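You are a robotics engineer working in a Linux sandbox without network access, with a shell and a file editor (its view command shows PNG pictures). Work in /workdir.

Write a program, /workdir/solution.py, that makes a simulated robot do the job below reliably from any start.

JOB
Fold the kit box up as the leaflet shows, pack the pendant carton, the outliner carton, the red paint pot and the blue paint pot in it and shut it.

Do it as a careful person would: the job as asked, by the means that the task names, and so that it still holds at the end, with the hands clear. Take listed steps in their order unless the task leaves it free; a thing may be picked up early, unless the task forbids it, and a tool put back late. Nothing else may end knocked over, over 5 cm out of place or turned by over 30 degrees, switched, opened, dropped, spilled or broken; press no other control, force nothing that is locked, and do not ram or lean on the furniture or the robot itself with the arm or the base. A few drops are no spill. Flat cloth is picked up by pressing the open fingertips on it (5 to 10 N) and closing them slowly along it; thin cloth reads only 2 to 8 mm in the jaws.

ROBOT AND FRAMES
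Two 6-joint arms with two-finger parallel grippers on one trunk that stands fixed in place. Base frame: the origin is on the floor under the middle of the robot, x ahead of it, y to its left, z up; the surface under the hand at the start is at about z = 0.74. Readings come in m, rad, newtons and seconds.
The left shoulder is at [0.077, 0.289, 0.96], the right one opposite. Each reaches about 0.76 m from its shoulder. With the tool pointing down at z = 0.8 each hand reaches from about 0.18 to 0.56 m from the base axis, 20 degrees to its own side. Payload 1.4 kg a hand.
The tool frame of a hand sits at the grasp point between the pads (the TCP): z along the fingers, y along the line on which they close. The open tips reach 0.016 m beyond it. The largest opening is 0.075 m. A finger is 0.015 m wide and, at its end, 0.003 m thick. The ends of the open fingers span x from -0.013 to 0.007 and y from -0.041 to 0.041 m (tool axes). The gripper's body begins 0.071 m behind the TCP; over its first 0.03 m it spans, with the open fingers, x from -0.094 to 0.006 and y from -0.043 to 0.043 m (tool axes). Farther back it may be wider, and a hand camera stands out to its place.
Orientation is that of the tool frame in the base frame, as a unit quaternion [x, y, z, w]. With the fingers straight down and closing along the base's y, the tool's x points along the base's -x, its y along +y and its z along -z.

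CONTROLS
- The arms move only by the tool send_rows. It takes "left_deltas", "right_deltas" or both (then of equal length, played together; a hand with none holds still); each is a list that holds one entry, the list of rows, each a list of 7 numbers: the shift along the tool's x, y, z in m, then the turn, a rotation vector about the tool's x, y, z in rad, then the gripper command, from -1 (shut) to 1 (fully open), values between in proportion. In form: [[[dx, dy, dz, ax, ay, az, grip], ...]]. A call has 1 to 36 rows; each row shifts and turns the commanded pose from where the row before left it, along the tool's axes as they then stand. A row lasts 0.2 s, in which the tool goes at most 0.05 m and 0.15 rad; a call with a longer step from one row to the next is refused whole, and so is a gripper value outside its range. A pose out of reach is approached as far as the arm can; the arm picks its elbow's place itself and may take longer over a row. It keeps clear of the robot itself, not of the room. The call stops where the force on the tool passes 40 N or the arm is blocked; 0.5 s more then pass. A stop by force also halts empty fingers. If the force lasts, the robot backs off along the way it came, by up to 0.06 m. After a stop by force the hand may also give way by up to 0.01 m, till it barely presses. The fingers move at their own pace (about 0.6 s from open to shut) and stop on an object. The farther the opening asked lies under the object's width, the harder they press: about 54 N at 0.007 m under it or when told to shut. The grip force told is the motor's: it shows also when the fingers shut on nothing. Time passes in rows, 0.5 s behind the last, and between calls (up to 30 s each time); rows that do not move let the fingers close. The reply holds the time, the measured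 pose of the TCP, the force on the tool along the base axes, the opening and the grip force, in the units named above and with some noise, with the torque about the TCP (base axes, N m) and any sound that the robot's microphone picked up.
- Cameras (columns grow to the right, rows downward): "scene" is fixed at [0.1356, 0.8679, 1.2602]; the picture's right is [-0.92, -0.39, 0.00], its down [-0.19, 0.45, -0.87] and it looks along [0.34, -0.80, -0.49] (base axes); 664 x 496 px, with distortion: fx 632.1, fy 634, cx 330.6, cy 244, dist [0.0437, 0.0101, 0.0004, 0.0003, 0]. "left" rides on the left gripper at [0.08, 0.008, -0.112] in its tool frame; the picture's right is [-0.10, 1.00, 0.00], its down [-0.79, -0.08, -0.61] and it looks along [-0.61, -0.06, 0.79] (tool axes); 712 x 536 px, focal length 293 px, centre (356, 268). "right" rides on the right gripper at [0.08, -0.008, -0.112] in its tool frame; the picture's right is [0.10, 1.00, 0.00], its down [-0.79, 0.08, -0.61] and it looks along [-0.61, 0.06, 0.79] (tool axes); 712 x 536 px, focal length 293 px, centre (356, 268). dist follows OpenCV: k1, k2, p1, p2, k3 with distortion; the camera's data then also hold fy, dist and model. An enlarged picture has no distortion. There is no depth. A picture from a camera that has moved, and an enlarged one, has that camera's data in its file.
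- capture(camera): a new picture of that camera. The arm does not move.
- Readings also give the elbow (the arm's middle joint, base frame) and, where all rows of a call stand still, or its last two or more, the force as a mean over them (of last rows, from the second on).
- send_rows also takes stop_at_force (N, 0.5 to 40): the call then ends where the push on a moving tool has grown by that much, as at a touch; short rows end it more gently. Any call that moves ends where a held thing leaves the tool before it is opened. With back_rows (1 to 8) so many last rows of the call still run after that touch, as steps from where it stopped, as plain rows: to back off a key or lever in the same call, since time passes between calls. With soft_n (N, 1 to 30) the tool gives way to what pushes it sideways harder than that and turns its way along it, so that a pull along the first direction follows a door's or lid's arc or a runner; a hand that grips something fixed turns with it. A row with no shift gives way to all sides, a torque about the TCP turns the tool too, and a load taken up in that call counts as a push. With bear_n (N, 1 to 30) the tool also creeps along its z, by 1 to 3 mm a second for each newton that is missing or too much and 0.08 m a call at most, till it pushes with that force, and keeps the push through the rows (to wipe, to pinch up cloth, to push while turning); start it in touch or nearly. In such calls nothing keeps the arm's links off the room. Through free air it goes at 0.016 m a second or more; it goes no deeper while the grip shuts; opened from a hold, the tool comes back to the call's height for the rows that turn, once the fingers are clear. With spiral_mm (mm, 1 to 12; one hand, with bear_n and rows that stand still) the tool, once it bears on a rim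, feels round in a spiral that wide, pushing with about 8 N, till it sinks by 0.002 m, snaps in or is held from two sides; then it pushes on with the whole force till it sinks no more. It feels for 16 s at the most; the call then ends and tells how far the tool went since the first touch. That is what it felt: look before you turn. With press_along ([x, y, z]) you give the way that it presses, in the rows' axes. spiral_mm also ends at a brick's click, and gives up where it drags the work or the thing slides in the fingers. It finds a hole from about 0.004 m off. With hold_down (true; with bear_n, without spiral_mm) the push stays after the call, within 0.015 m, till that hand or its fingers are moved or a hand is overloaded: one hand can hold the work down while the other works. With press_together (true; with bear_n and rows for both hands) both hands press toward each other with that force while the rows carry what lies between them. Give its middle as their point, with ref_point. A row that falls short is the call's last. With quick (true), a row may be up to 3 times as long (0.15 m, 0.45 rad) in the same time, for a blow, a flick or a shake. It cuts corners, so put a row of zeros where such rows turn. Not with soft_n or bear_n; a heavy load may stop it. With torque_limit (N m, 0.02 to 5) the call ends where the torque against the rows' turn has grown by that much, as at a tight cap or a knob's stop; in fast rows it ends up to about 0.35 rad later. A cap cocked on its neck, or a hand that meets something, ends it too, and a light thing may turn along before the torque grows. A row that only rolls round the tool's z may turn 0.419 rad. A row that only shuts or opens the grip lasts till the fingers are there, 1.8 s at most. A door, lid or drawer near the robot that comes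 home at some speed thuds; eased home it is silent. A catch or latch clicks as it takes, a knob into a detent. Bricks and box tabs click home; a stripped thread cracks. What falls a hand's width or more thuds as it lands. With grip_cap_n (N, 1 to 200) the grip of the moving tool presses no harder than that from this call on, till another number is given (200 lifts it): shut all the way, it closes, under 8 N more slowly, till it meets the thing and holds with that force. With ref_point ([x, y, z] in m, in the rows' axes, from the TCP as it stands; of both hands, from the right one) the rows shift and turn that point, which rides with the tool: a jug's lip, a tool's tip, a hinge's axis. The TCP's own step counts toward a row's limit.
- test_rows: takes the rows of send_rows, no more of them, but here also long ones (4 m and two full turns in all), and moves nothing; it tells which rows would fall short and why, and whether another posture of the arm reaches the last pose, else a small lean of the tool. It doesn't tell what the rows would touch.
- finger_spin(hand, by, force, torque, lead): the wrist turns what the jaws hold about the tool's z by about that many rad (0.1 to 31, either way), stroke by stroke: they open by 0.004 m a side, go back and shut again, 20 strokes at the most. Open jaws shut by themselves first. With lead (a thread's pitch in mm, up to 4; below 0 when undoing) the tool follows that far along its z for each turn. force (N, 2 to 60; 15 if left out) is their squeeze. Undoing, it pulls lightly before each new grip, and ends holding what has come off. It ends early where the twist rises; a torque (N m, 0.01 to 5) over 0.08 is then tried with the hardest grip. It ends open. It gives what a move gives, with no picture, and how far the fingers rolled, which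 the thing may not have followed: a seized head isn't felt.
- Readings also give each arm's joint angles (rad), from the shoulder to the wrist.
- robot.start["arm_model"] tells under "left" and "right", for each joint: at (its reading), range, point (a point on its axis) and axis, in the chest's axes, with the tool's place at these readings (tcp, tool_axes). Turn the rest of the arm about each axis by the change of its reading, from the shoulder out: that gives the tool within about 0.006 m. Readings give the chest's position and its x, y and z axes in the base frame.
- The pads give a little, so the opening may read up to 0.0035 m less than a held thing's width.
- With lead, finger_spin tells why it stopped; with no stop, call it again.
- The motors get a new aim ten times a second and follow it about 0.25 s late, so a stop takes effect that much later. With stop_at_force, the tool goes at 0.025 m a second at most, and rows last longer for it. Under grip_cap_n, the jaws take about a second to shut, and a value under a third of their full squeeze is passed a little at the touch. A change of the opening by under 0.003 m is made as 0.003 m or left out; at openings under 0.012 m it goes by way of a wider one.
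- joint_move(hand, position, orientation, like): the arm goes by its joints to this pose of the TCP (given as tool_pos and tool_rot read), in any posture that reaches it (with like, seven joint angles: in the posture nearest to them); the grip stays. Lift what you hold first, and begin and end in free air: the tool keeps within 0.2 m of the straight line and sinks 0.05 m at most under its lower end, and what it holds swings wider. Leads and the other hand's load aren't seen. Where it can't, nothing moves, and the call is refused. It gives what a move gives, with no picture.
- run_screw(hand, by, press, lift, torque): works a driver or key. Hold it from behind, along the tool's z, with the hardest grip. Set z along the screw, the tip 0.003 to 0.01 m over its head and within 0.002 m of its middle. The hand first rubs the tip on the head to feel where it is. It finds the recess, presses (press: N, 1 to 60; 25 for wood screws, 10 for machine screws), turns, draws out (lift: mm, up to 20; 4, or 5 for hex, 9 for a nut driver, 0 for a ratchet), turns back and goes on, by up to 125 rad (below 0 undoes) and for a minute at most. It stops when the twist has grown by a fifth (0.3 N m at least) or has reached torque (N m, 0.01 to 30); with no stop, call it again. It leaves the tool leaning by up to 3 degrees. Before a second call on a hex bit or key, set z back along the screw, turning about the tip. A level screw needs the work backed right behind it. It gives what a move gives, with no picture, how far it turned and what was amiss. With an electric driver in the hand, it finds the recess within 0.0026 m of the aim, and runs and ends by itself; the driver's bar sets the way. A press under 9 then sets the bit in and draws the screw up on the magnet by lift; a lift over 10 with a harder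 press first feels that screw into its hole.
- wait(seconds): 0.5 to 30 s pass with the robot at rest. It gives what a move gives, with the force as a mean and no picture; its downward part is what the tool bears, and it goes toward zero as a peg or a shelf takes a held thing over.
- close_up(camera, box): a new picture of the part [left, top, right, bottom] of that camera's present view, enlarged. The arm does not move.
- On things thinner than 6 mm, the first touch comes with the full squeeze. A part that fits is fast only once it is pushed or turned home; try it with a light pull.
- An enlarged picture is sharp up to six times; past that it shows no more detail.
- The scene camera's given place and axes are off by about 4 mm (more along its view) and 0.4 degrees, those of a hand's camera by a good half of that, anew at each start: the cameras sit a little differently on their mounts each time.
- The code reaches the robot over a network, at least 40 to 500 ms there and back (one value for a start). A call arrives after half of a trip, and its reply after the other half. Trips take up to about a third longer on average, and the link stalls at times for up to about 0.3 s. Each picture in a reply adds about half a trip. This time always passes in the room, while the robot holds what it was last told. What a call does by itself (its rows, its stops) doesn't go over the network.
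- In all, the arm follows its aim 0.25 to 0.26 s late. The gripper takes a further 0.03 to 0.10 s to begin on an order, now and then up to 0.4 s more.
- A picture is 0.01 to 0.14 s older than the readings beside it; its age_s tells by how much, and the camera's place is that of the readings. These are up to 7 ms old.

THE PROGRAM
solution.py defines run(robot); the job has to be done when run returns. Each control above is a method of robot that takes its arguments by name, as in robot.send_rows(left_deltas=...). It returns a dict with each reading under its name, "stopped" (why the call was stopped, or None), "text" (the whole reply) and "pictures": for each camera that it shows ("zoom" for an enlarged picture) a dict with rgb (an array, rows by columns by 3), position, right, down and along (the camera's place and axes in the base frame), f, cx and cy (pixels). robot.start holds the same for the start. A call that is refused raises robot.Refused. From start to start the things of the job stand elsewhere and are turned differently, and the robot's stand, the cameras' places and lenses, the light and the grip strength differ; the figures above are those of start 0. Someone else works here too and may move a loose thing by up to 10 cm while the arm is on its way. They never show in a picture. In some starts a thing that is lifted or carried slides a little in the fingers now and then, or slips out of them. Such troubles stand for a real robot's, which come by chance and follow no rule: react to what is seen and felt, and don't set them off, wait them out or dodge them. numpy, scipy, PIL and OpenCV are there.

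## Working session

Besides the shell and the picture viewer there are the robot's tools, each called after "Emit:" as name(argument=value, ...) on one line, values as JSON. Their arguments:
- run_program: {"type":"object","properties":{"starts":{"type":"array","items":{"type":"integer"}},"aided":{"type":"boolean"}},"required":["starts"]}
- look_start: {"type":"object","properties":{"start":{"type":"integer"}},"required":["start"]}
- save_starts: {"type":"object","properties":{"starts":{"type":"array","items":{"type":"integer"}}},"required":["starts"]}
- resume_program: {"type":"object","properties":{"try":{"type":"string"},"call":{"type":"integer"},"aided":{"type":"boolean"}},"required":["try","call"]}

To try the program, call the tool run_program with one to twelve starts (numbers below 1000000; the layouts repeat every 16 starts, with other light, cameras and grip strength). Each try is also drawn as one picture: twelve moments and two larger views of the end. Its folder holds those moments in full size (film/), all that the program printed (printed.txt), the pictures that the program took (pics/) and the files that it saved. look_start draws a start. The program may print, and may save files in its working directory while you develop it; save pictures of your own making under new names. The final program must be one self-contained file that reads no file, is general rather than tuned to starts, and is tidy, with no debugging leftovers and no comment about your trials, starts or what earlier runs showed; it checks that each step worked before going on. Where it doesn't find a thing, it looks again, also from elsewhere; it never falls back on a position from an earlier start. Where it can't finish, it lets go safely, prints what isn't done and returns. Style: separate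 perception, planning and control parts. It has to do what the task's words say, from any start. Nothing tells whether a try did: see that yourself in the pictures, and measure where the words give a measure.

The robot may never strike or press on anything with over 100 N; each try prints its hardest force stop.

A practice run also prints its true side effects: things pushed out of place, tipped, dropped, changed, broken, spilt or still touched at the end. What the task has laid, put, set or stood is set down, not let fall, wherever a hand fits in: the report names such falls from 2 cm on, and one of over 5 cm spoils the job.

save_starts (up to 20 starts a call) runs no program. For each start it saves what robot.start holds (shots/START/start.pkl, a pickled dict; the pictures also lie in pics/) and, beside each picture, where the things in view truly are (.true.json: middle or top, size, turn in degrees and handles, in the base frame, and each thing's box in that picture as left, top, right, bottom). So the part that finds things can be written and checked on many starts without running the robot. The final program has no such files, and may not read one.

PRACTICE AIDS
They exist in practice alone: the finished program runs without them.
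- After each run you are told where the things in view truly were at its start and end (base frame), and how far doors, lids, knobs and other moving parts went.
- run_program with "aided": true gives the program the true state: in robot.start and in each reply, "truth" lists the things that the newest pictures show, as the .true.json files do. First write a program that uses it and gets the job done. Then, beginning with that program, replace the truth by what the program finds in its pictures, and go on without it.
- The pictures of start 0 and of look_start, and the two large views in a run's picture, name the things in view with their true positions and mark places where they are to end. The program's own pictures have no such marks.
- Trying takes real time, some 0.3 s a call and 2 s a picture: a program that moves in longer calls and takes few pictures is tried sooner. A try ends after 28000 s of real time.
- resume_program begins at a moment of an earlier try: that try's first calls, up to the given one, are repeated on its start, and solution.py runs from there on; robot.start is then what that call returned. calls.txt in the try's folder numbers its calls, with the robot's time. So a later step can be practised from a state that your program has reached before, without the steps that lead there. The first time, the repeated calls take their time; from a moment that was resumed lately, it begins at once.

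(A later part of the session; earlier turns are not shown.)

```bash
cd /workdir; cat src/d_planning.py | tail -n +421
```

```text
def plan_alone(arm, room, way, x=0.0, **around):
    """A way across for one given hand."""
    paths, costs = ways_across(room.box, way, x)
    scores = rate_paths(arm, room, paths, **around) - costs
    return Push(arm.name, paths[scores.argmax()], None, scores.max())


def on_inner_wall(wall, slope, reach, above=0.0):
    """y and z of a point of the inner wall, with the front wall and the inner wall at these slopes."""
    return (-81.5 - 59.8 * cosd(wall) - reach * cosd(slope) - above * sind(slope),
            CARD / 2 + 59.8 * sind(wall) + reach * sind(slope) - above * cosd(slope))


FRONT_PARTS = family("front") + ["front ear+", "front ear-"]


def plan_raise(arms, room):
    """The jaws take the inner wall and lift the front wall by it."""
    first = room.box.angles["top"] + room.box.angles["inner"]

    def row(wall, slope, reach, opening, force=0.0, dwell=0.0):
        return (*on_inner_wall(wall, slope, reach), slope - 90, opening, 0, force * sind(wall), force * cosd(wall), dwell)

    edge, height = on_inner_wall(0, min(first, 60), 50)
    low = max(height - 24, 6)
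    way = [(edge - 22, z, -30, 62, -1, 0, 0, 0) for z in (70, low)] + [(edge + 2, low, -30, 48, -1, 0, 0, 0)]
    way += [row(0, 60, 22, 24, 0.1), row(0, 60, 22, 0, 0.1), row(2, 90, 22, 0, 0.1, 7)]
    way += [row(wall, 90 + wall * 0.25, 22, 0, 3) for wall in (15, 30, 45, 60)]
    way += [row(72, 108, 22, 0, 2.5, 7), row(44, 95, 22, 0), row(44, 95, 22, 44), row(44, 95, 80, 44)]
    return plan_across(arms, room, way, [(x, y) for y in (25, 42, 55) for x in (0, -30, 30)], FRONT_PARTS)


def plan_roll(arms, room):
    """One finger pushes the front wall upright and rolls the inner wall over; then the jaws pinch both."""
    wall, knee = room.box.angles["front"], room.box.angles["top"] + room.box.angles["inner"]

    def row(wall, knee, opening, force, reach=36.0, above=3.0):
        slope = wall + knee
        return (*on_inner_wall(wall, slope, reach, above), np.interp(slope, (190, 250), (-20, -2)), opening, 1,
                force * np.interp(slope, (100, 180, 240), (1, 0, -0.3)), force * np.interp(slope, (100, 160), (0, -1)), 0)

    y, z, *rest = start = row(wall, knee, 55, 0, 24, 20)
    way = [(y, z + 55, *rest), start]  # near the crease at first, or the inner wall would give way too soon
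    way += [row(angle, knee + give, 55, force, 21, 4) for angle, give, force
            in ((min(wall + 12, 64), 2, 1), (70, 4, 1.5), (84, 6, 2.5), (93, 8, 3))]
    way += [row(*each) for each in ((92, 72, 55, 2.5, 30), (91, 92, 55, 3.5), (91, 112, 52, 4), (90, 135, 46, 4), (88, 155, 38, 4))
            if each[1] > knee + 12]
    way += [(-78, 15, -2, 24, 0, 0, 0, 0), (-78, 15, -2, 0, 0, 0, 0, 0)]
    return plan_across(arms, room, way, [(x, y) for y in (65, 108, 160) for x in (0, -35, 35)], FRONT_PARTS, -46, (-22,))


@dataclass
class Latch:
    roll: Push
    press: Goal
    score: float


def plan_latch(arms, room):
    roll = plan_roll(arms, room)
    if roll.score < 0:
        return Latch(roll, Goal(), roll.score)
    box = room.box.folded(ROLLED)
    ridge = box.at(np.sign(box.R[0, 0]) * 56, -74.5, 59.5)
    turns, leans = downward_turns(10, (-10, -5, 0, 5, 10))
    across = np.abs(turns[:, :, 0] @ box.R[:, 1]) > 0.75  # the fingertips' long side finds the narrow top
    choose = plan_hold(arms[HANDS[roll.hand == "left"]], replace(room, box=box), ridge[None], (turns[across], leans[across]), 32)
    press, score = choose(swept_spheres(arms[roll.hand], roll.path[-1:]), roll.score)
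    return Latch(roll, replace(press, tip=TIP), score)


LID_PARTS = family("back")


def on_lid(wall, lid, reach, depth=0.0):
    """y and z of a point that rides with the lid: reach from its crease, depth toward its inner side."""
    slope = wall + lid
    return (81.5 + 53 * cosd(wall) + reach * cosd(slope) - depth * sind(slope),
            CARD / 2 + 53 * sind(wall) + reach * sind(slope) + depth * cosd(slope))


def plan_lift_lid(arms, room):
    """The jaws take the flap and lift the lid and the back wall by it."""
    first, flap = room.box.angles["back"], room.box.angles["flap"]

    def row(wall, lid, reach, opening, force=0.0, dwell=0.0):
        lean = np.clip(90 - wall - lid - flap, -20, 32)
        bent = 90 - lean - wall - lid if force else flap
        return (*on_lid(wall, lid, 155 + reach * cosd(bent), reach * sind(bent)), lean, opening, 0,
                -force * sind(wall), force * cosd(wall), dwell)

    way = [row(first, 0, 90, 44), row(first, 0, 23, 44), row(first, 0, 23, 0), row(first, 3, 23, 0, 0.5)]
    way += [row(wall, 7, 23, 0, 1) for wall in (12, 26, 40, 52, 64) if wall > first] + [row(76, 6, 23, 0, 1, 18)]
    way += [row(58, 4, 23, 0, 0.3), row(40, 0, 23, 0), row(40, 0, 23, 44), row(40, 0, 65, 44)]
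    return plan_across(arms, room, way, [(x, y) for y in (-10, 10, -30) for x in (0, -25, 25)], LID_PARTS)


SHUT = {"back": 88, "lid": 93, "flap": 86, "wing+": 92, "wing-": 92}
AJAR = 59.0  # the lid's angle at which the wings are in the tray and the flap is still over it
LOWERING = 63, 67, 71, 75, 79  # its angles while the flap is tucked in


@dataclass
class Shutting:
    """The rear hand pushes the lid over while the fore hand stops the box. Then the rear hand stops the box
    with one finger and lowers the lid with the other, while the fore hand tucks the flap in."""
    stop: Push
    over: Push
    back_off: Push
    tuck: Push
    lower: Push
    press: Push

    @property
    def score(self):
        return min(self.over.score, self.tuck.score)

    def flap_strokes(self, box):
        """The goals that bend the flap in from where it is seen to be."""
        path = ways_across(box, bending_way(*(box.angles[name] for name in ("back", "lid", "flap"))))[0][0]
        return [replace(goal, R=self.tuck.path[0].R) for goal in path]


def on_flap(wall, lid, flap, force, reach=29.0, off=0.0):
    """A row for shut fingers that push on the flap's outer face."""
    slope = wall + lid + flap
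    place = on_lid(wall, lid, 153.5 + reach * cosd(flap) + (3 + off) * sind(flap), reach * sind(flap) - (3 + off) * cosd(flap))
    return (*place, -35, 0, 0, -force * sind(slope), force * cosd(slope), 0)


def flap_edge(box):
    """y and z of the flap's free edge."""
    wall, lid, flap = (box.angles[name] for name in ("back", "lid", "flap"))
    return on_lid(wall, lid, 153.5 + 43 * cosd(flap), 43 * sind(flap))


def bending_way(wall, lid, flap):
    """The fingers start near the flap's edge and creep toward its crease, as they drag the lid down a little."""
    lowest = max(min(lid + 7, 70), lid)
    last = min(279 - wall - lowest, 123)
    return [on_flap(wall, lid, flap, 0, 34, 12)] + [
        on_flap(wall, lid + share * (lowest - lid), flap + share * (last - flap), force, reach)
        for share, force, reach in ((0.1, 0.5, 34), (0.55, 1.5, 31), (1, 3, 27))]


def plan_shut(arms, room):
    box = room.box
    rear, fore = (arms[name] for name in (HANDS if box.R[1, 1] > 0 else HANDS[::-1]))
    wall, lid, flap = (box.angles[name] for name in ("back", "lid", "flap"))

    def push(wall, lid, reach, force, off=0.0, stopping=0.0):
        slope = wall + lid
        depth, lean = np.interp(slope, (110, 155), (-4.5, -2)), np.interp(slope, (50, 100, 155, 180), (38, 32, 35, 22))
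        return (*on_lid(wall, lid, reach, depth - off), lean, np.interp(slope, (25, 70), (15, 67)), -1,
                -force * sind(slope) - stopping, force * cosd(slope), 0)

    y, z, _, *rest = start = push(wall, lid, 132, 0, 28)
    way = [(y + 28, z + 25, 30, *rest), start, push(wall + 6, lid + 3, 132, 1)]
    way += [push(angle, max(lid, 6), reach, 1) for angle, reach in ((60, 128), (73, 105), (86, 78)) if angle > wall + 10]
    way += [push(91, angle, 58, 3) for angle in (15, 28, 40, 50, AJAR) if angle > lid]
    lowering = [push(90, angle, 58, 3.5, 0, 3) for angle in LOWERING] + [push(90, 85, 58, 3.5, 0, 2)]
    whole = plan_alone(rear, room, way + lowering, 20, ignore=LID_PARTS + ["back ear+", "back ear-"])

    stop = [(y, z, -35, 0, 0, 0, 0, 0) for y, z in ((-120, 75), (-100, 40), (-86, 40))]
    back_off = [(-135, z, -35, 0, 0, 0, 0, 0) for z in (60, 110)]
    tuck = [on_flap(90, angle, 183 - angle, 3, 27) for angle in np.interp(LOWERING, (63, 79), (66, 77))]
    press = [(-100, 95, -35, 0, 0, 0, 0, 0), (-60, 105, -15, 0, 0, 0, 0, 0), (-55, 66, -15, 0, 0, 0, -2, 0),
             (-55, 55, -15, 0, 0, 0, -7, 18), (-60, 110, -15, 0, 0, 0, 0, 0)]
    parts = stop, back_off, tuck, press, bending_way(90, AJAR, flap)
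    front = plan_alone(fore, replace(room, box=box.folded({"back": 90, "lid": AJAR})), sum(parts, []), ignore=LID_PARTS + FRONT_PARTS)
    goals = iter(front.path)
    stop, back_off, tuck, press = (replace(front, path=list(itertools.islice(goals, len(part)))) for part in parts[:4])
    return Shutting(stop, replace(whole, path=whole.path[:len(way)]), back_off, tuck, replace(whole, path=whole.path[len(way):]), press)


# --- Moving the box ----------------------------------------------------------------------

def stations(room, x, y, yaw):
    """Places for the box around a preferred one, the nearest first. They are mirrored if its lid is on the right."""
    offsets = block_points((0, -15, 15, -30, 30, 45, 60), (0, -25, 25, -50, 50, 80), (0, -12, 12, -24, 24, 36, 48))
    for dx, dy, turned in offsets[np.argsort(np.linalg.norm(offsets / (15, 25, 12), axis=1), kind="stable")]:
        place = (x + dx, -y - dy, 180 - yaw - turned) if room.box.lid_right else (x + dx, y + dy, yaw + turned)
        if room.footing(room.box.moved(*place)) >= 0:
            yield room.box.moved(*place)


def plan_slide(arms, room, target):
    """The best way to pinch a raised side and slide the box straight to the target."""
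    box, plans = room.box, [Push("", [], None, -np.inf)]
    for name, sign in (("side+", 1), ("side-", -1)):
        slope, paths, costs = np.clip(box.angles[name], 62, 90), [], []
        if box.angles[name] < 50:
            continue
        for place, flip, aside in itertools.product((0, 45, -45), (90, -90), (-25, -12, 0, 12, 25)):
            R = turn(Y, sign * (90 - slope)) @ turn(X, aside) @ tool_turn(flip)

            def goal(share, reach, opening):
                at = box.toward(target, share)
                return Goal(at.at(sign * (76.5 + reach * cosd(slope)), place, 2.5 + reach * sind(slope)), at.R @ R, TIP,
                            opening, speed=12)

            paths.append([goal(0, 90, 44), goal(0, 30, 44), goal(0, 30, 0), goal(0, 30, 0)]
                         + [goal(share, 30, 0) for share in np.linspace(0, 1, 7)[1:]] + [goal(1, 30, 44), goal(1, 90, 44)])
            costs.append(0.004 * abs(aside))
        for hand, arm in arms.items():
            scores = np.minimum(rate_paths(arm, room, [path[:3] for path in paths], ignore=[name]),
                                rate_paths(arm, replace(room, box=None, items={}), paths)) - costs
            plans.append(Push(hand, paths[scores.argmax()], None, scores.max()))
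    return max(plans, key=lambda plan: plan.score)


def swept(box, target):
    return [box.toward(target, share) for share in np.linspace(0, 1, int(box.apart(target) / 15) + 2)]


def plan_stage(arms, room, target):
    """The place nearest to the target that the box can be slid to in one go, and how."""
    box = room.box
    stages = [box.toward(target, *shares) for shares in itertools.product((1, 0.6, 0.3, 0), repeat=2) if any(shares)]
    for stage in sorted(stages, key=target.apart):
        if min(map(room.footing, swept(box, stage))) >= min(room.footing(box) - 2, -8) and abs(wrapped(stage.yaw - box.yaw)) < 50:
            plan = plan_slide(arms, room, stage)
            if plan.score > 0.3:
                return stage, plan
    raise Trouble("the box cannot be slid to where the hands can work on it")


# --- Moving the items --------------------------------------------------------------------

PADS = TIP + vec(-4, 0, -10)  # where the fingers take an item
HOVER = 50.0


@dataclass
class Transfer:
    hand: str = ""
    item: Item = None
    target: Item = None
    grasp: np.ndarray = None  # the tool's orientation in the item's frame
    height: float = 0.0  # of the pads over the item's bottom
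    width: float = 0.0
    score: float = -np.inf

    def goal(self, item, above=0.0, play=None):
        return Goal(item.at(0, 0, self.height + above), turn(Z, item.yaw) @ self.grasp, PADS,
                    None if play is None else min(self.width + play, MAX_OPENING), speed=10)


def plan_transfer(arms, room, others, item, targets, costs):
    """How to take an item to one of the targets, each of which has a cost."""
    yaws = range(0, 360, 30 if not item.label else 90 if item.size[0] == item.size[1] else 180)
    ways = block_points(yaws, (0, 12, 24, 34, 42, -12, -24, -34), (0, 8, -8))
    grasps = turn(Z, ways[:, 0]) @ DOWN @ turn(X, ways[:, 2]) @ turn(Y, -ways[:, 1])
    corners = np.array([fingertip(side, item.size[1], edge) - PADS for side in (1, -1) for edge in (6, -7)])
    heights = 4 - (grasps[:, 2] @ corners.T).min(1)
    awkward = 0.005 * np.abs(ways[:, 1] - 5) + 0.04 * np.abs(ways[:, 2]) + room.whims(len(ways))
    room, best = replace(room, floor=TABLE - 10), Transfer()

    def rate(arm, place, play, chosen):
        p, R = place.origin + heights[chosen, None] * Z, turn(Z, place.yaw) @ grasps[chosen]
        return np.minimum(*(ease(arm, room, p + above * Z, R, PADS, min(item.size[1] + play, MAX_OPENING), working=False,
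                                 ignore=[item.name], others=others[arm.name] + (0, 0, 0, 20), room_for=9.0)
                            for above in (0, HOVER + 25)))

    for hand, arm in arms.items():
        taking = rate(arm, item, 16, slice(None))
        chosen = np.argsort(awkward - taking)[:min(40, (taking > 0.1).sum())]
        for target, cost in zip(targets, costs) if len(chosen) else ():
            if 1.4 - cost > best.score:
                scores = np.minimum(taking[chosen], rate(arm, target, 8, chosen))
                scores = np.where(scores > 0.1, scores + 0.5, scores - 9) - awkward[chosen] - cost
                if scores.max() > best.score:
                    i = chosen[scores.argmax()]
                    best = Transfer(hand, item, target, grasps[i], heights[i], item.size[1], scores.max())
    return best


def level_distance(points, cloud):
    return sphere_distance(points * (1, 1, 0), np.column_stack([cloud[:, :2], np.zeros((len(cloud), 2))]))


def free_spots(room, item, boxes):
    """Places on the table for an item, clear of the box at all of some places. Gives their costs, too, the least first."""
    spots = block_points(np.arange(230, 660, 20), np.arange(-500, 560, 20), (TABLE,))
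    gaps = [(room.table.support(spots) - 35) * 2, room.scenery_distance(spots) - 60,
            level_distance(spots, np.vstack([box.cloud()[::3] for box in boxes])) - item.size[0] / 2 - 30]
    gaps += [other.distance(spots) - item.size[0] / 2 - 12 for other in room.items.values() if other.name != item.name]
    gap = np.min(gaps, 0)
    reach = np.linalg.norm(np.abs(spots[:, :2]) - (380, 300), axis=1)
    costs = (np.linalg.norm(spots - item.origin, axis=1) + 2 * reach - 8 * np.minimum(gap, 30)) / 2000
    order = [i for i in np.argsort(costs) if gap[i] > 0]
    return spots[order], costs[order] - costs[order].min(initial=9.0)


def plan_clearing(arms, room, others, item, boxes):
    """How to set an item aside."""
    spots, costs = free_spots(room, item, boxes)
    for batch in (slice(8), slice(8, 80, 6), slice(80, None, 20)):
        options = [(replace(item, origin=spot, yaw=item.yaw + turned), cost + abs(turned) / 1000)
                   for spot, cost in zip(spots[batch], costs[batch]) for turned in (0, 45, -45, 90, -90)]
        plan = plan_transfer(arms, room, others, item, *zip(*options)) if options else Transfer()
        if plan.score > 0:
            break
    return plan


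PULL = 9.0


def plan_pull(arms, room, others, item):
    """For an item that the jaws cannot take where it is: the shut fingers press on its top and draw it away."""
    ways = block_points(range(0, 360, 30), (0, 20, 35, 50, 62), range(0, 360, 30))
    turns = turn(turn(Z, ways[:, 0]) @ X, ways[:, 1]) @ turn(Z, ways[:, 2]) @ DOWN
    bare = replace(room, items={name: other for name, other in room.items.items() if name != item.name})
    top, best = item.at(0, 0, item.size[2]), Push("", [], None, -np.inf)
    near = [spot for spot in free_spots(room, item, [room.box])[0] if 40 < np.linalg.norm(spot - item.origin) < 95]
    for spot in near[:6]:
        rims = np.linspace(0, spot - item.origin, 6)[1:, None] + item.rim()
        if bare.clearance(rims, 0.0, working=False).min() < 1:
            continue
        for hand, arm in arms.items():
            points = top + STANDOFF * Z, top, top + spot - item.origin
            scores = np.min([ease(arm, bare, p, turns, lowest_tip(turns), 0, -PULL * Z, others=others[hand]) for p in points], 0)
            scores = np.where(scores > 0.1, scores + 0.5, scores - 9) - 0.006 * ways[:, 1] - room.whims(len(ways))
            if scores.max() > best.score:
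                R = turns[scores.argmax()]
                best = Push(hand, [Goal(p, R, lowest_tip(R), 0.0) for p in points], None, scores.max())
        if best.score > 0:
            break
    return best


SLOTS = {"pendant carton": (-25, 34, 0), "outliner carton": (33, 30, 90),
         "red paint pot": (-28, -28, 0), "blue paint pot": (27, -41, 0)}


def leeway(box, item):
    """How far an item is from where the wings and the flap will come down, and from the back wall."""
    rim = box.local(item.rim())[:, :2]
    return np.minimum(rim - (-67, -66), (67, 79) - rim).min()


def plan_packing(arms, room, others, item):
    """An item goes to its slot, or a little beside it if that leaves more room to its neighbours."""
    def slotted(item, aside=0 * X):
        x, y, yaw = SLOTS[item.name]
        return replace(item, origin=room.box.at(*(vec(-x if room.box.lid_right else x, y, CARD) + aside)), yaw=room.box.yaw + yaw)

    def spacing(aside):
        target = slotted(item, aside)
        gaps = [other.distance(target.rim()).min() for other in neighbours]
        return min(*gaps, leeway(room.box, target) + 3, 9) - 0.2 * np.linalg.norm(aside)

    neighbours = [other if other.origin[2] > TABLE else slotted(other) for other in room.items.values() if other.name != item.name]
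    target = slotted(item, max(block_points(*[range(-10, 11, 2)] * 2, (0,)), key=spacing))
    step = 30 if not item.label else 90 if item.size[0] == item.size[1] else 180
    targets = [replace(target, yaw=target.yaw + turned) for turned in range(0, 360, step)]
    return plan_transfer(arms, room, others, item, targets, [0.0] * len(targets))
```

```bash
cd /workdir; cat src/a_geometry.py; sed -n 1,200p src/b_models.py
```

```text
"""Fold a mailer box from its flat blank, pack four things in it and shut it.

Lengths are in millimetres, forces in newtons, joint angles in radians, all other angles in degrees.
The parts: geometry, models (box, arm), perception, planning, control, and the job itself.
"""
import itertools
import re
from contextlib import suppress
from dataclasses import dataclass, field, replace
from functools import cached_property, partial

import cv2
import numpy as np
from scipy.spatial.transform import Rotation

# ======================================================================================
# Geometry
# ======================================================================================

X, Y, Z = np.eye(3)
DOWN = np.diag([-1.0, 1.0, -1.0])  # fingers down, closing along y


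class Trouble(Exception):
    """A step of the job could not be done."""


def vec(*values):
    return np.array(values, float)


def unit(v):
    return v / np.linalg.norm(v, axis=-1, keepdims=True)


def sind(degrees):
    return np.sin(np.radians(degrees))


def cosd(degrees):
    return np.cos(np.radians(degrees))


def wrapped(degrees):
    return (degrees + 180) % 360 - 180


def exp_rot(v):
    """Rotation matrices of rotation vectors, for any leading shape."""
    v = np.asarray(v, float)
    return Rotation.from_rotvec(v.reshape(-1, 3)).as_matrix().reshape(v.shape + (3,))


def log_rot(R):
    return Rotation.from_matrix(R.reshape(-1, 3, 3)).as_rotvec().reshape(R.shape[:-1])


def turn(axis, degrees):
    return exp_rot(np.radians(np.asarray(degrees, float))[..., None] * axis)


def apply(R, v):
    return np.einsum("...ij,...j->...i", R, v)


def transposed(R):
    return np.swapaxes(R, -1, -2)


def tool_turn(yaw, lean_x=0.0, lean_y=0.0):
    """The tool pointing down, turned by yaw, its upper end leaning toward +x and +y."""
    return exp_rot(np.radians([-lean_y, lean_x, 0.0])) @ turn(Z, yaw) @ DOWN


def inside_polygon(polygon, points):
    a = np.asarray(polygon, float)
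    b = np.roll(a, -1, 0)
    x, y = points[:, :1], points[:, 1:2]
    with np.errstate(divide="ignore", invalid="ignore"):
        crossing = (b[:, 0] - a[:, 0]) * (y - a[:, 1]) / (b[:, 1] - a[:, 1]) + a[:, 0]
    return (((a[:, 1] > y) != (b[:, 1] > y)) & (x < crossing)).sum(1) % 2 == 1


def block_points(xs, ys, zs):
    return np.array(list(itertools.product(xs, ys, zs)), float)


def block_distance(points, low, high):
    """Signed distance of points from an axis-aligned block."""
    out = np.maximum(low - points, points - high)
    return np.linalg.norm(np.maximum(out, 0), axis=-1) + np.minimum(out.max(-1), 0)


# ======================================================================================
# Model of the box
# ======================================================================================
# Box frame: origin on the table under the middle of the base, y toward the lid, z up.

CARD = 3.0  # thickness
TABLE = 740.0  # the arms' errors are reckoned so that the table is at this height


@dataclass
class Panel:
    parent: str
    pivot: tuple  # a point of its crease, in the flat blank
    axis: tuple  # direction of its crease
    outline: list


def mirrored(outline):
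    return [(-x, y) for x, y in outline[::-1]]


def make_panels():
    def whole(half):
        return half + mirrored(half)

    panels = {
        "base": Panel("", (0, 0), (1, 0), whole([(76.5, -81.5), (76.5, 81.5)])),
        "front": Panel("base", (0, -81.5), (-1, 0), whole([(77.5, -134.5), (77.5, -81.5)])),
        "top": Panel("front", (0, -134.5), (-1, 0), whole([(73.5, -141.3), (73.5, -134.5)])),
        "inner": Panel("top", (0, -141.3), (-1, 0),
                       whole([(24, -191), (25.5, -194), (58, -194), (59.5, -191), (70.5, -191), (73.5, -141.3)])),
        "back": Panel("base", (0, 81.5), (1, 0), whole([(76.5, 81.5), (76.5, 134.5)])),
        "lid": Panel("back", (0, 134.5), (1, 0), whole([(72.3, 134.5), (72.3, 288)])),
        "flap": Panel("lid", (0, 288), (1, 0), whole([(67, 288), (56, 331)])),
    }
    side = [(76.5, -78.2), (129.5, -78.2), (129.5, 78.2), (76.5, 78.2)]
    ear = [(79.7, 78.2), (127.7, 78.2), (127.7, 119), (118, 137), (79.7, 137)]
    wing = [(72, 138.5), (81, 140), (90, 146), (99, 156), (108, 170), (117, 189), (117, 262), (72, 279)]
    for sign, mark, placed in ((1, "+", list), (-1, "-", mirrored)):
        panels["side" + mark] = Panel("base", (76.5 * sign, 0), (0, -sign), placed(side))
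        panels["back ear" + mark] = Panel("side" + mark, (0, 78.2), (1, 0), placed(ear))
        panels["front ear" + mark] = Panel("side" + mark, (0, -78.2), (-1, 0),
                                           placed([(x, -y) for x, y in ear[::-1]]))
        panels["wing" + mark] = Panel("lid", (72 * sign, 0), (0, -sign), placed(wing))
    return panels


PANELS = make_panels()
CREASES = list(PANELS)[1:]
GRID = block_points(np.arange(-128, 130, 8), np.arange(-190, 332, 8), (0,))
FACES = {name: GRID[inside_polygon(panel.outline, GRID)] for name, panel in PANELS.items()}
PIVOTS, AXES = (np.array([vec(*getattr(PANELS[name], key), 0) for name in CREASES]) for key in ("pivot", "axis"))


def family(name):
    """A panel and all that hang on it."""
    return [name] + [n for child, panel in PANELS.items() if panel.parent == name for n in family(child)]


ROLLED = {"front": 90, "top": 56, "inner": 120, "side+": 89, "side-": 89, "front ear+": 90, "front ear-": 90}
LATCHED = ROLLED | {"top": 79, "inner": 101}


def rest_angle(folded_to):
    """The angle that a crease springs back to after it was held for a while."""
    return 0.6 * folded_to


@dataclass
class Box:
    R: np.ndarray
    origin: np.ndarray
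    angles: dict = field(default_factory=lambda: dict.fromkeys(PANELS, 0.0))

    def at(self, x, y, z):
        return self.origin + self.R @ vec(x, y, z)

    def local(self, points):
        return (points - self.origin) @ self.R

    def folded(self, angles):
        return replace(self, angles={**self.angles, **angles})

    @property
    def yaw(self):
        return np.degrees(np.arctan2(self.R[1, 0], self.R[0, 0]))

    @property
    def lid_right(self):
        """Whether it is worked on with the lid to the robot's right."""
        return abs(self.yaw) > 115

    @property
    def latched(self):
        return self.angles["front"] > 80 and self.angles["top"] > 70

    def moved(self, x, y, yaw):
        return replace(self, R=turn(Z, yaw), origin=vec(x, y, self.origin[2]))

    def toward(self, other, share, turn_share=None):
        """The box on its way to the place of another."""
        x, y, _ = self.origin + share * (other.origin - self.origin)
        return self.moved(x, y, self.yaw + (share if turn_share is None else turn_share) * wrapped(other.yaw - self.yaw))

    def apart(self, other):
        """About how far its parts are from those of another."""
        return np.linalg.norm(other.origin - self.origin) + 2.5 * abs(wrapped(other.yaw - self.yaw))

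    def frames(self):
        """For each panel, the map (R, t) from the flat blank's mid-plane to the room."""
        frames = {"base": (self.R, self.at(0, 0, CARD / 2))}
        for name, fold, pivot in zip(CREASES, turn(AXES, [self.angles[name] for name in CREASES]), PIVOTS):
            R, t = frames[PANELS[name].parent]
            frames[name] = (R @ fold, R @ (pivot - fold @ pivot) + t)
        return frames

    def middle(self, name):
        R, t = self.frames()[name]
        return R @ vec(*np.mean(PANELS[name].outline, 0), 0) + t

    def cloud(self):
        """Points all over the card."""
        return np.vstack([FACES[name] @ R.T + t for name, (R, t) in self.frames().items()])

    def hinges(self):
        """A point of each crease, and the direction of each."""
        R, t = (np.array(each)[1:] for each in zip(*self.frames().values()))
        return apply(R, PIVOTS) + t, apply(R, AXES)

    def crease(self, name):
        """A point of a panel's crease, its direction, the way out of the parent, the parent's normal."""
        panel = PANELS[name]
        R, t = self.frames()[panel.parent]
        axis, normal = R @ vec(*panel.axis, 0), R[:, 2]
        return R @ vec(*panel.pivot, 0) + t, axis, np.cross(normal, axis), normal

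    def distance(self, points, ignore=()):
        """Distance of points from the panels that are off the table."""
        nearest = np.full(points.shape[:-1], 999.0)
        for name, (R, t) in self.frames().items():
            outline = np.array(PANELS[name].outline, float)
            if name not in ignore and self.local(outline @ R[:, :2].T + t)[:, 2].max() > 2 * CARD:
                low, high = vec(*outline.min(0), -CARD / 2), vec(*outline.max(0), CARD / 2)
                nearest = np.minimum(nearest, block_distance((points - t) @ R, low, high))
        return nearest


# ======================================================================================
# Models of the other things
# ======================================================================================

@dataclass
class Placed:
    """Something that stands on a level surface."""
    origin: np.ndarray = None
    yaw: float = 0.0

    def at(self, x, y, z):
        return self.origin + turn(Z, self.yaw) @ vec(x, y, z)

    def local(self, points):
        return (points - self.origin) @ turn(Z, self.yaw)


class Table(Placed):
    """Its near right corner; x runs along the wall, y along the near edge."""

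    def support(self, points):
        """How far points are from the edges; negative beyond them."""
        return self.local(points)[..., :2].min(-1)

    def wall_distance(self, points):
        return self.local(points)[..., 1]


class Leaflet(Placed):
    """The middle of its bottom edge; it leans back toward its x."""
    WIDTH, DEPTH, HEIGHT = 420.0, 180.0, 265.0

    def distance(self, points):
        x, y, z = np.moveaxis(self.local(points), -1, 0)
        before = (self.DEPTH * z - self.HEIGHT * x) / np.hypot(self.DEPTH, self.HEIGHT)
        return np.hypot(np.maximum(np.maximum(before, z - self.HEIGHT), 0), np.maximum(np.abs(y) - self.WIDTH / 2 - 15, 0))


@dataclass
class Item(Placed):
    """A thing to pack: a carton with a white label, or a pot with a coloured lid."""
    name: str = ""
    size: tuple = ()
    colour: str = None  # of the lid, or of the stripe beside the label
    label: float = 0.0  # its width; a pot has none

    def rim(self, z=10.0):
        """Points round it."""
        around = turn(Z, np.arange(0, 360, 7.5)) @ X
        if self.label:
            around /= np.abs(around).max(1, keepdims=True)
        return self.origin + (around * self.size / 2 + z * Z) @ turn(Z, self.yaw).T
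```

```bash
cd /workdir; for s in 30 31 37 40 29 32; do echo "# $s"; awk '/^== latching/{f=1} /^== lifting the wing/{f=0} f' runs/064_start$s/log.txt | cut -c1-170; done
```

```text
# 30
== latching the front wall (call 481, t 1402, real 649)
  slide left 1.00 [79 45 32] by [-16  98]
  box [370 122] 14 [1 1]  | 96[3] 95 93
  push right 0.94 (10 -17,-23) (10 -17,-23) hold [  0 108] (30 -0,-0)
    press (70 10,-0)
SOUND 527 click, click
  box [371 123] 14 [2 1] front=88/90 | 96[0] 94[1] 87 89 93 50 81 93 97
# 31
== latching the front wall (call 531, t 1391, real 637)
  push right 0.94 (9 -17,-23) (9 -17,-23) hold [  0 108] (30 -0,-0)
    press (80 10,10)
SOUND 569 click, click
  box [376 122] 13 [ 6 -5] front=90/90 be-=100/92 | 89[2] 93[0] 85 93 73 55 41 72 93 41 55 93 73 94
# 37
== latching the front wall (call 537, t 1320, real 613)
  push right 0.94 (10 -17,-23) (10 -17,-23) hold [  0 108] (90 -0,-0)
STOP 555 stopped in row 3 (right hand): the held thing left the tool; the commanded pose is now the
    press (70 10,-0)
    regain left [ 35. 137.  48.  29.  54.  23.]
SOUND 577 click, click
    regain right [ -5.  -5. -14.  21. -15.  -8.]
  box [376 123] 14 [4 1] front=88/90 | 92[1] 95[3] 89 99 87 52 57 87 99 57 52
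# 40
== latching the front wall (call 567, t 1365, real 623)
  push left 0.65 (4 -22,19) (4 -22,19) hold [  0 108] (-60 -0,-0)
    press (-60 10,-5)
    lag right [ -4.  12. -27.  13.   2.   4.]
SOUND 603 click, click
  box [368 -41] 180 [-2  0] front=89/90 | 94[1] 94[2] 88 94 92
# 29
== latching the front wall (call 529, t 1323, real 615)
  push right 0.94 (8 -18,-23) (8 -18,-23) hold [  0 108] (90 -0,-0)
    press (70 10,-0)
SOUND 569 click, click
  box [371 127] 12 [ 5 -3] front=88/90 inner=101/96 | 90[2] 94[2] 86 91 98
# 32
== latching the front wall (call 549, t 1438, real 634)
  push right 0.93 (-3 -22,-19) (-3 -22,-19) hold [  0 108] (60 -0,-0)
    press (60 5,5)
    lag left [ -3.  11. -36.  18.   4.   4.]
SOUND 593 click, click
  box [373  36] 0 [1 2] front=88/90 top=79/90 inner=101/90 | 92[1] 97[1] 86 86 96 56 62 94 90 62 57
```

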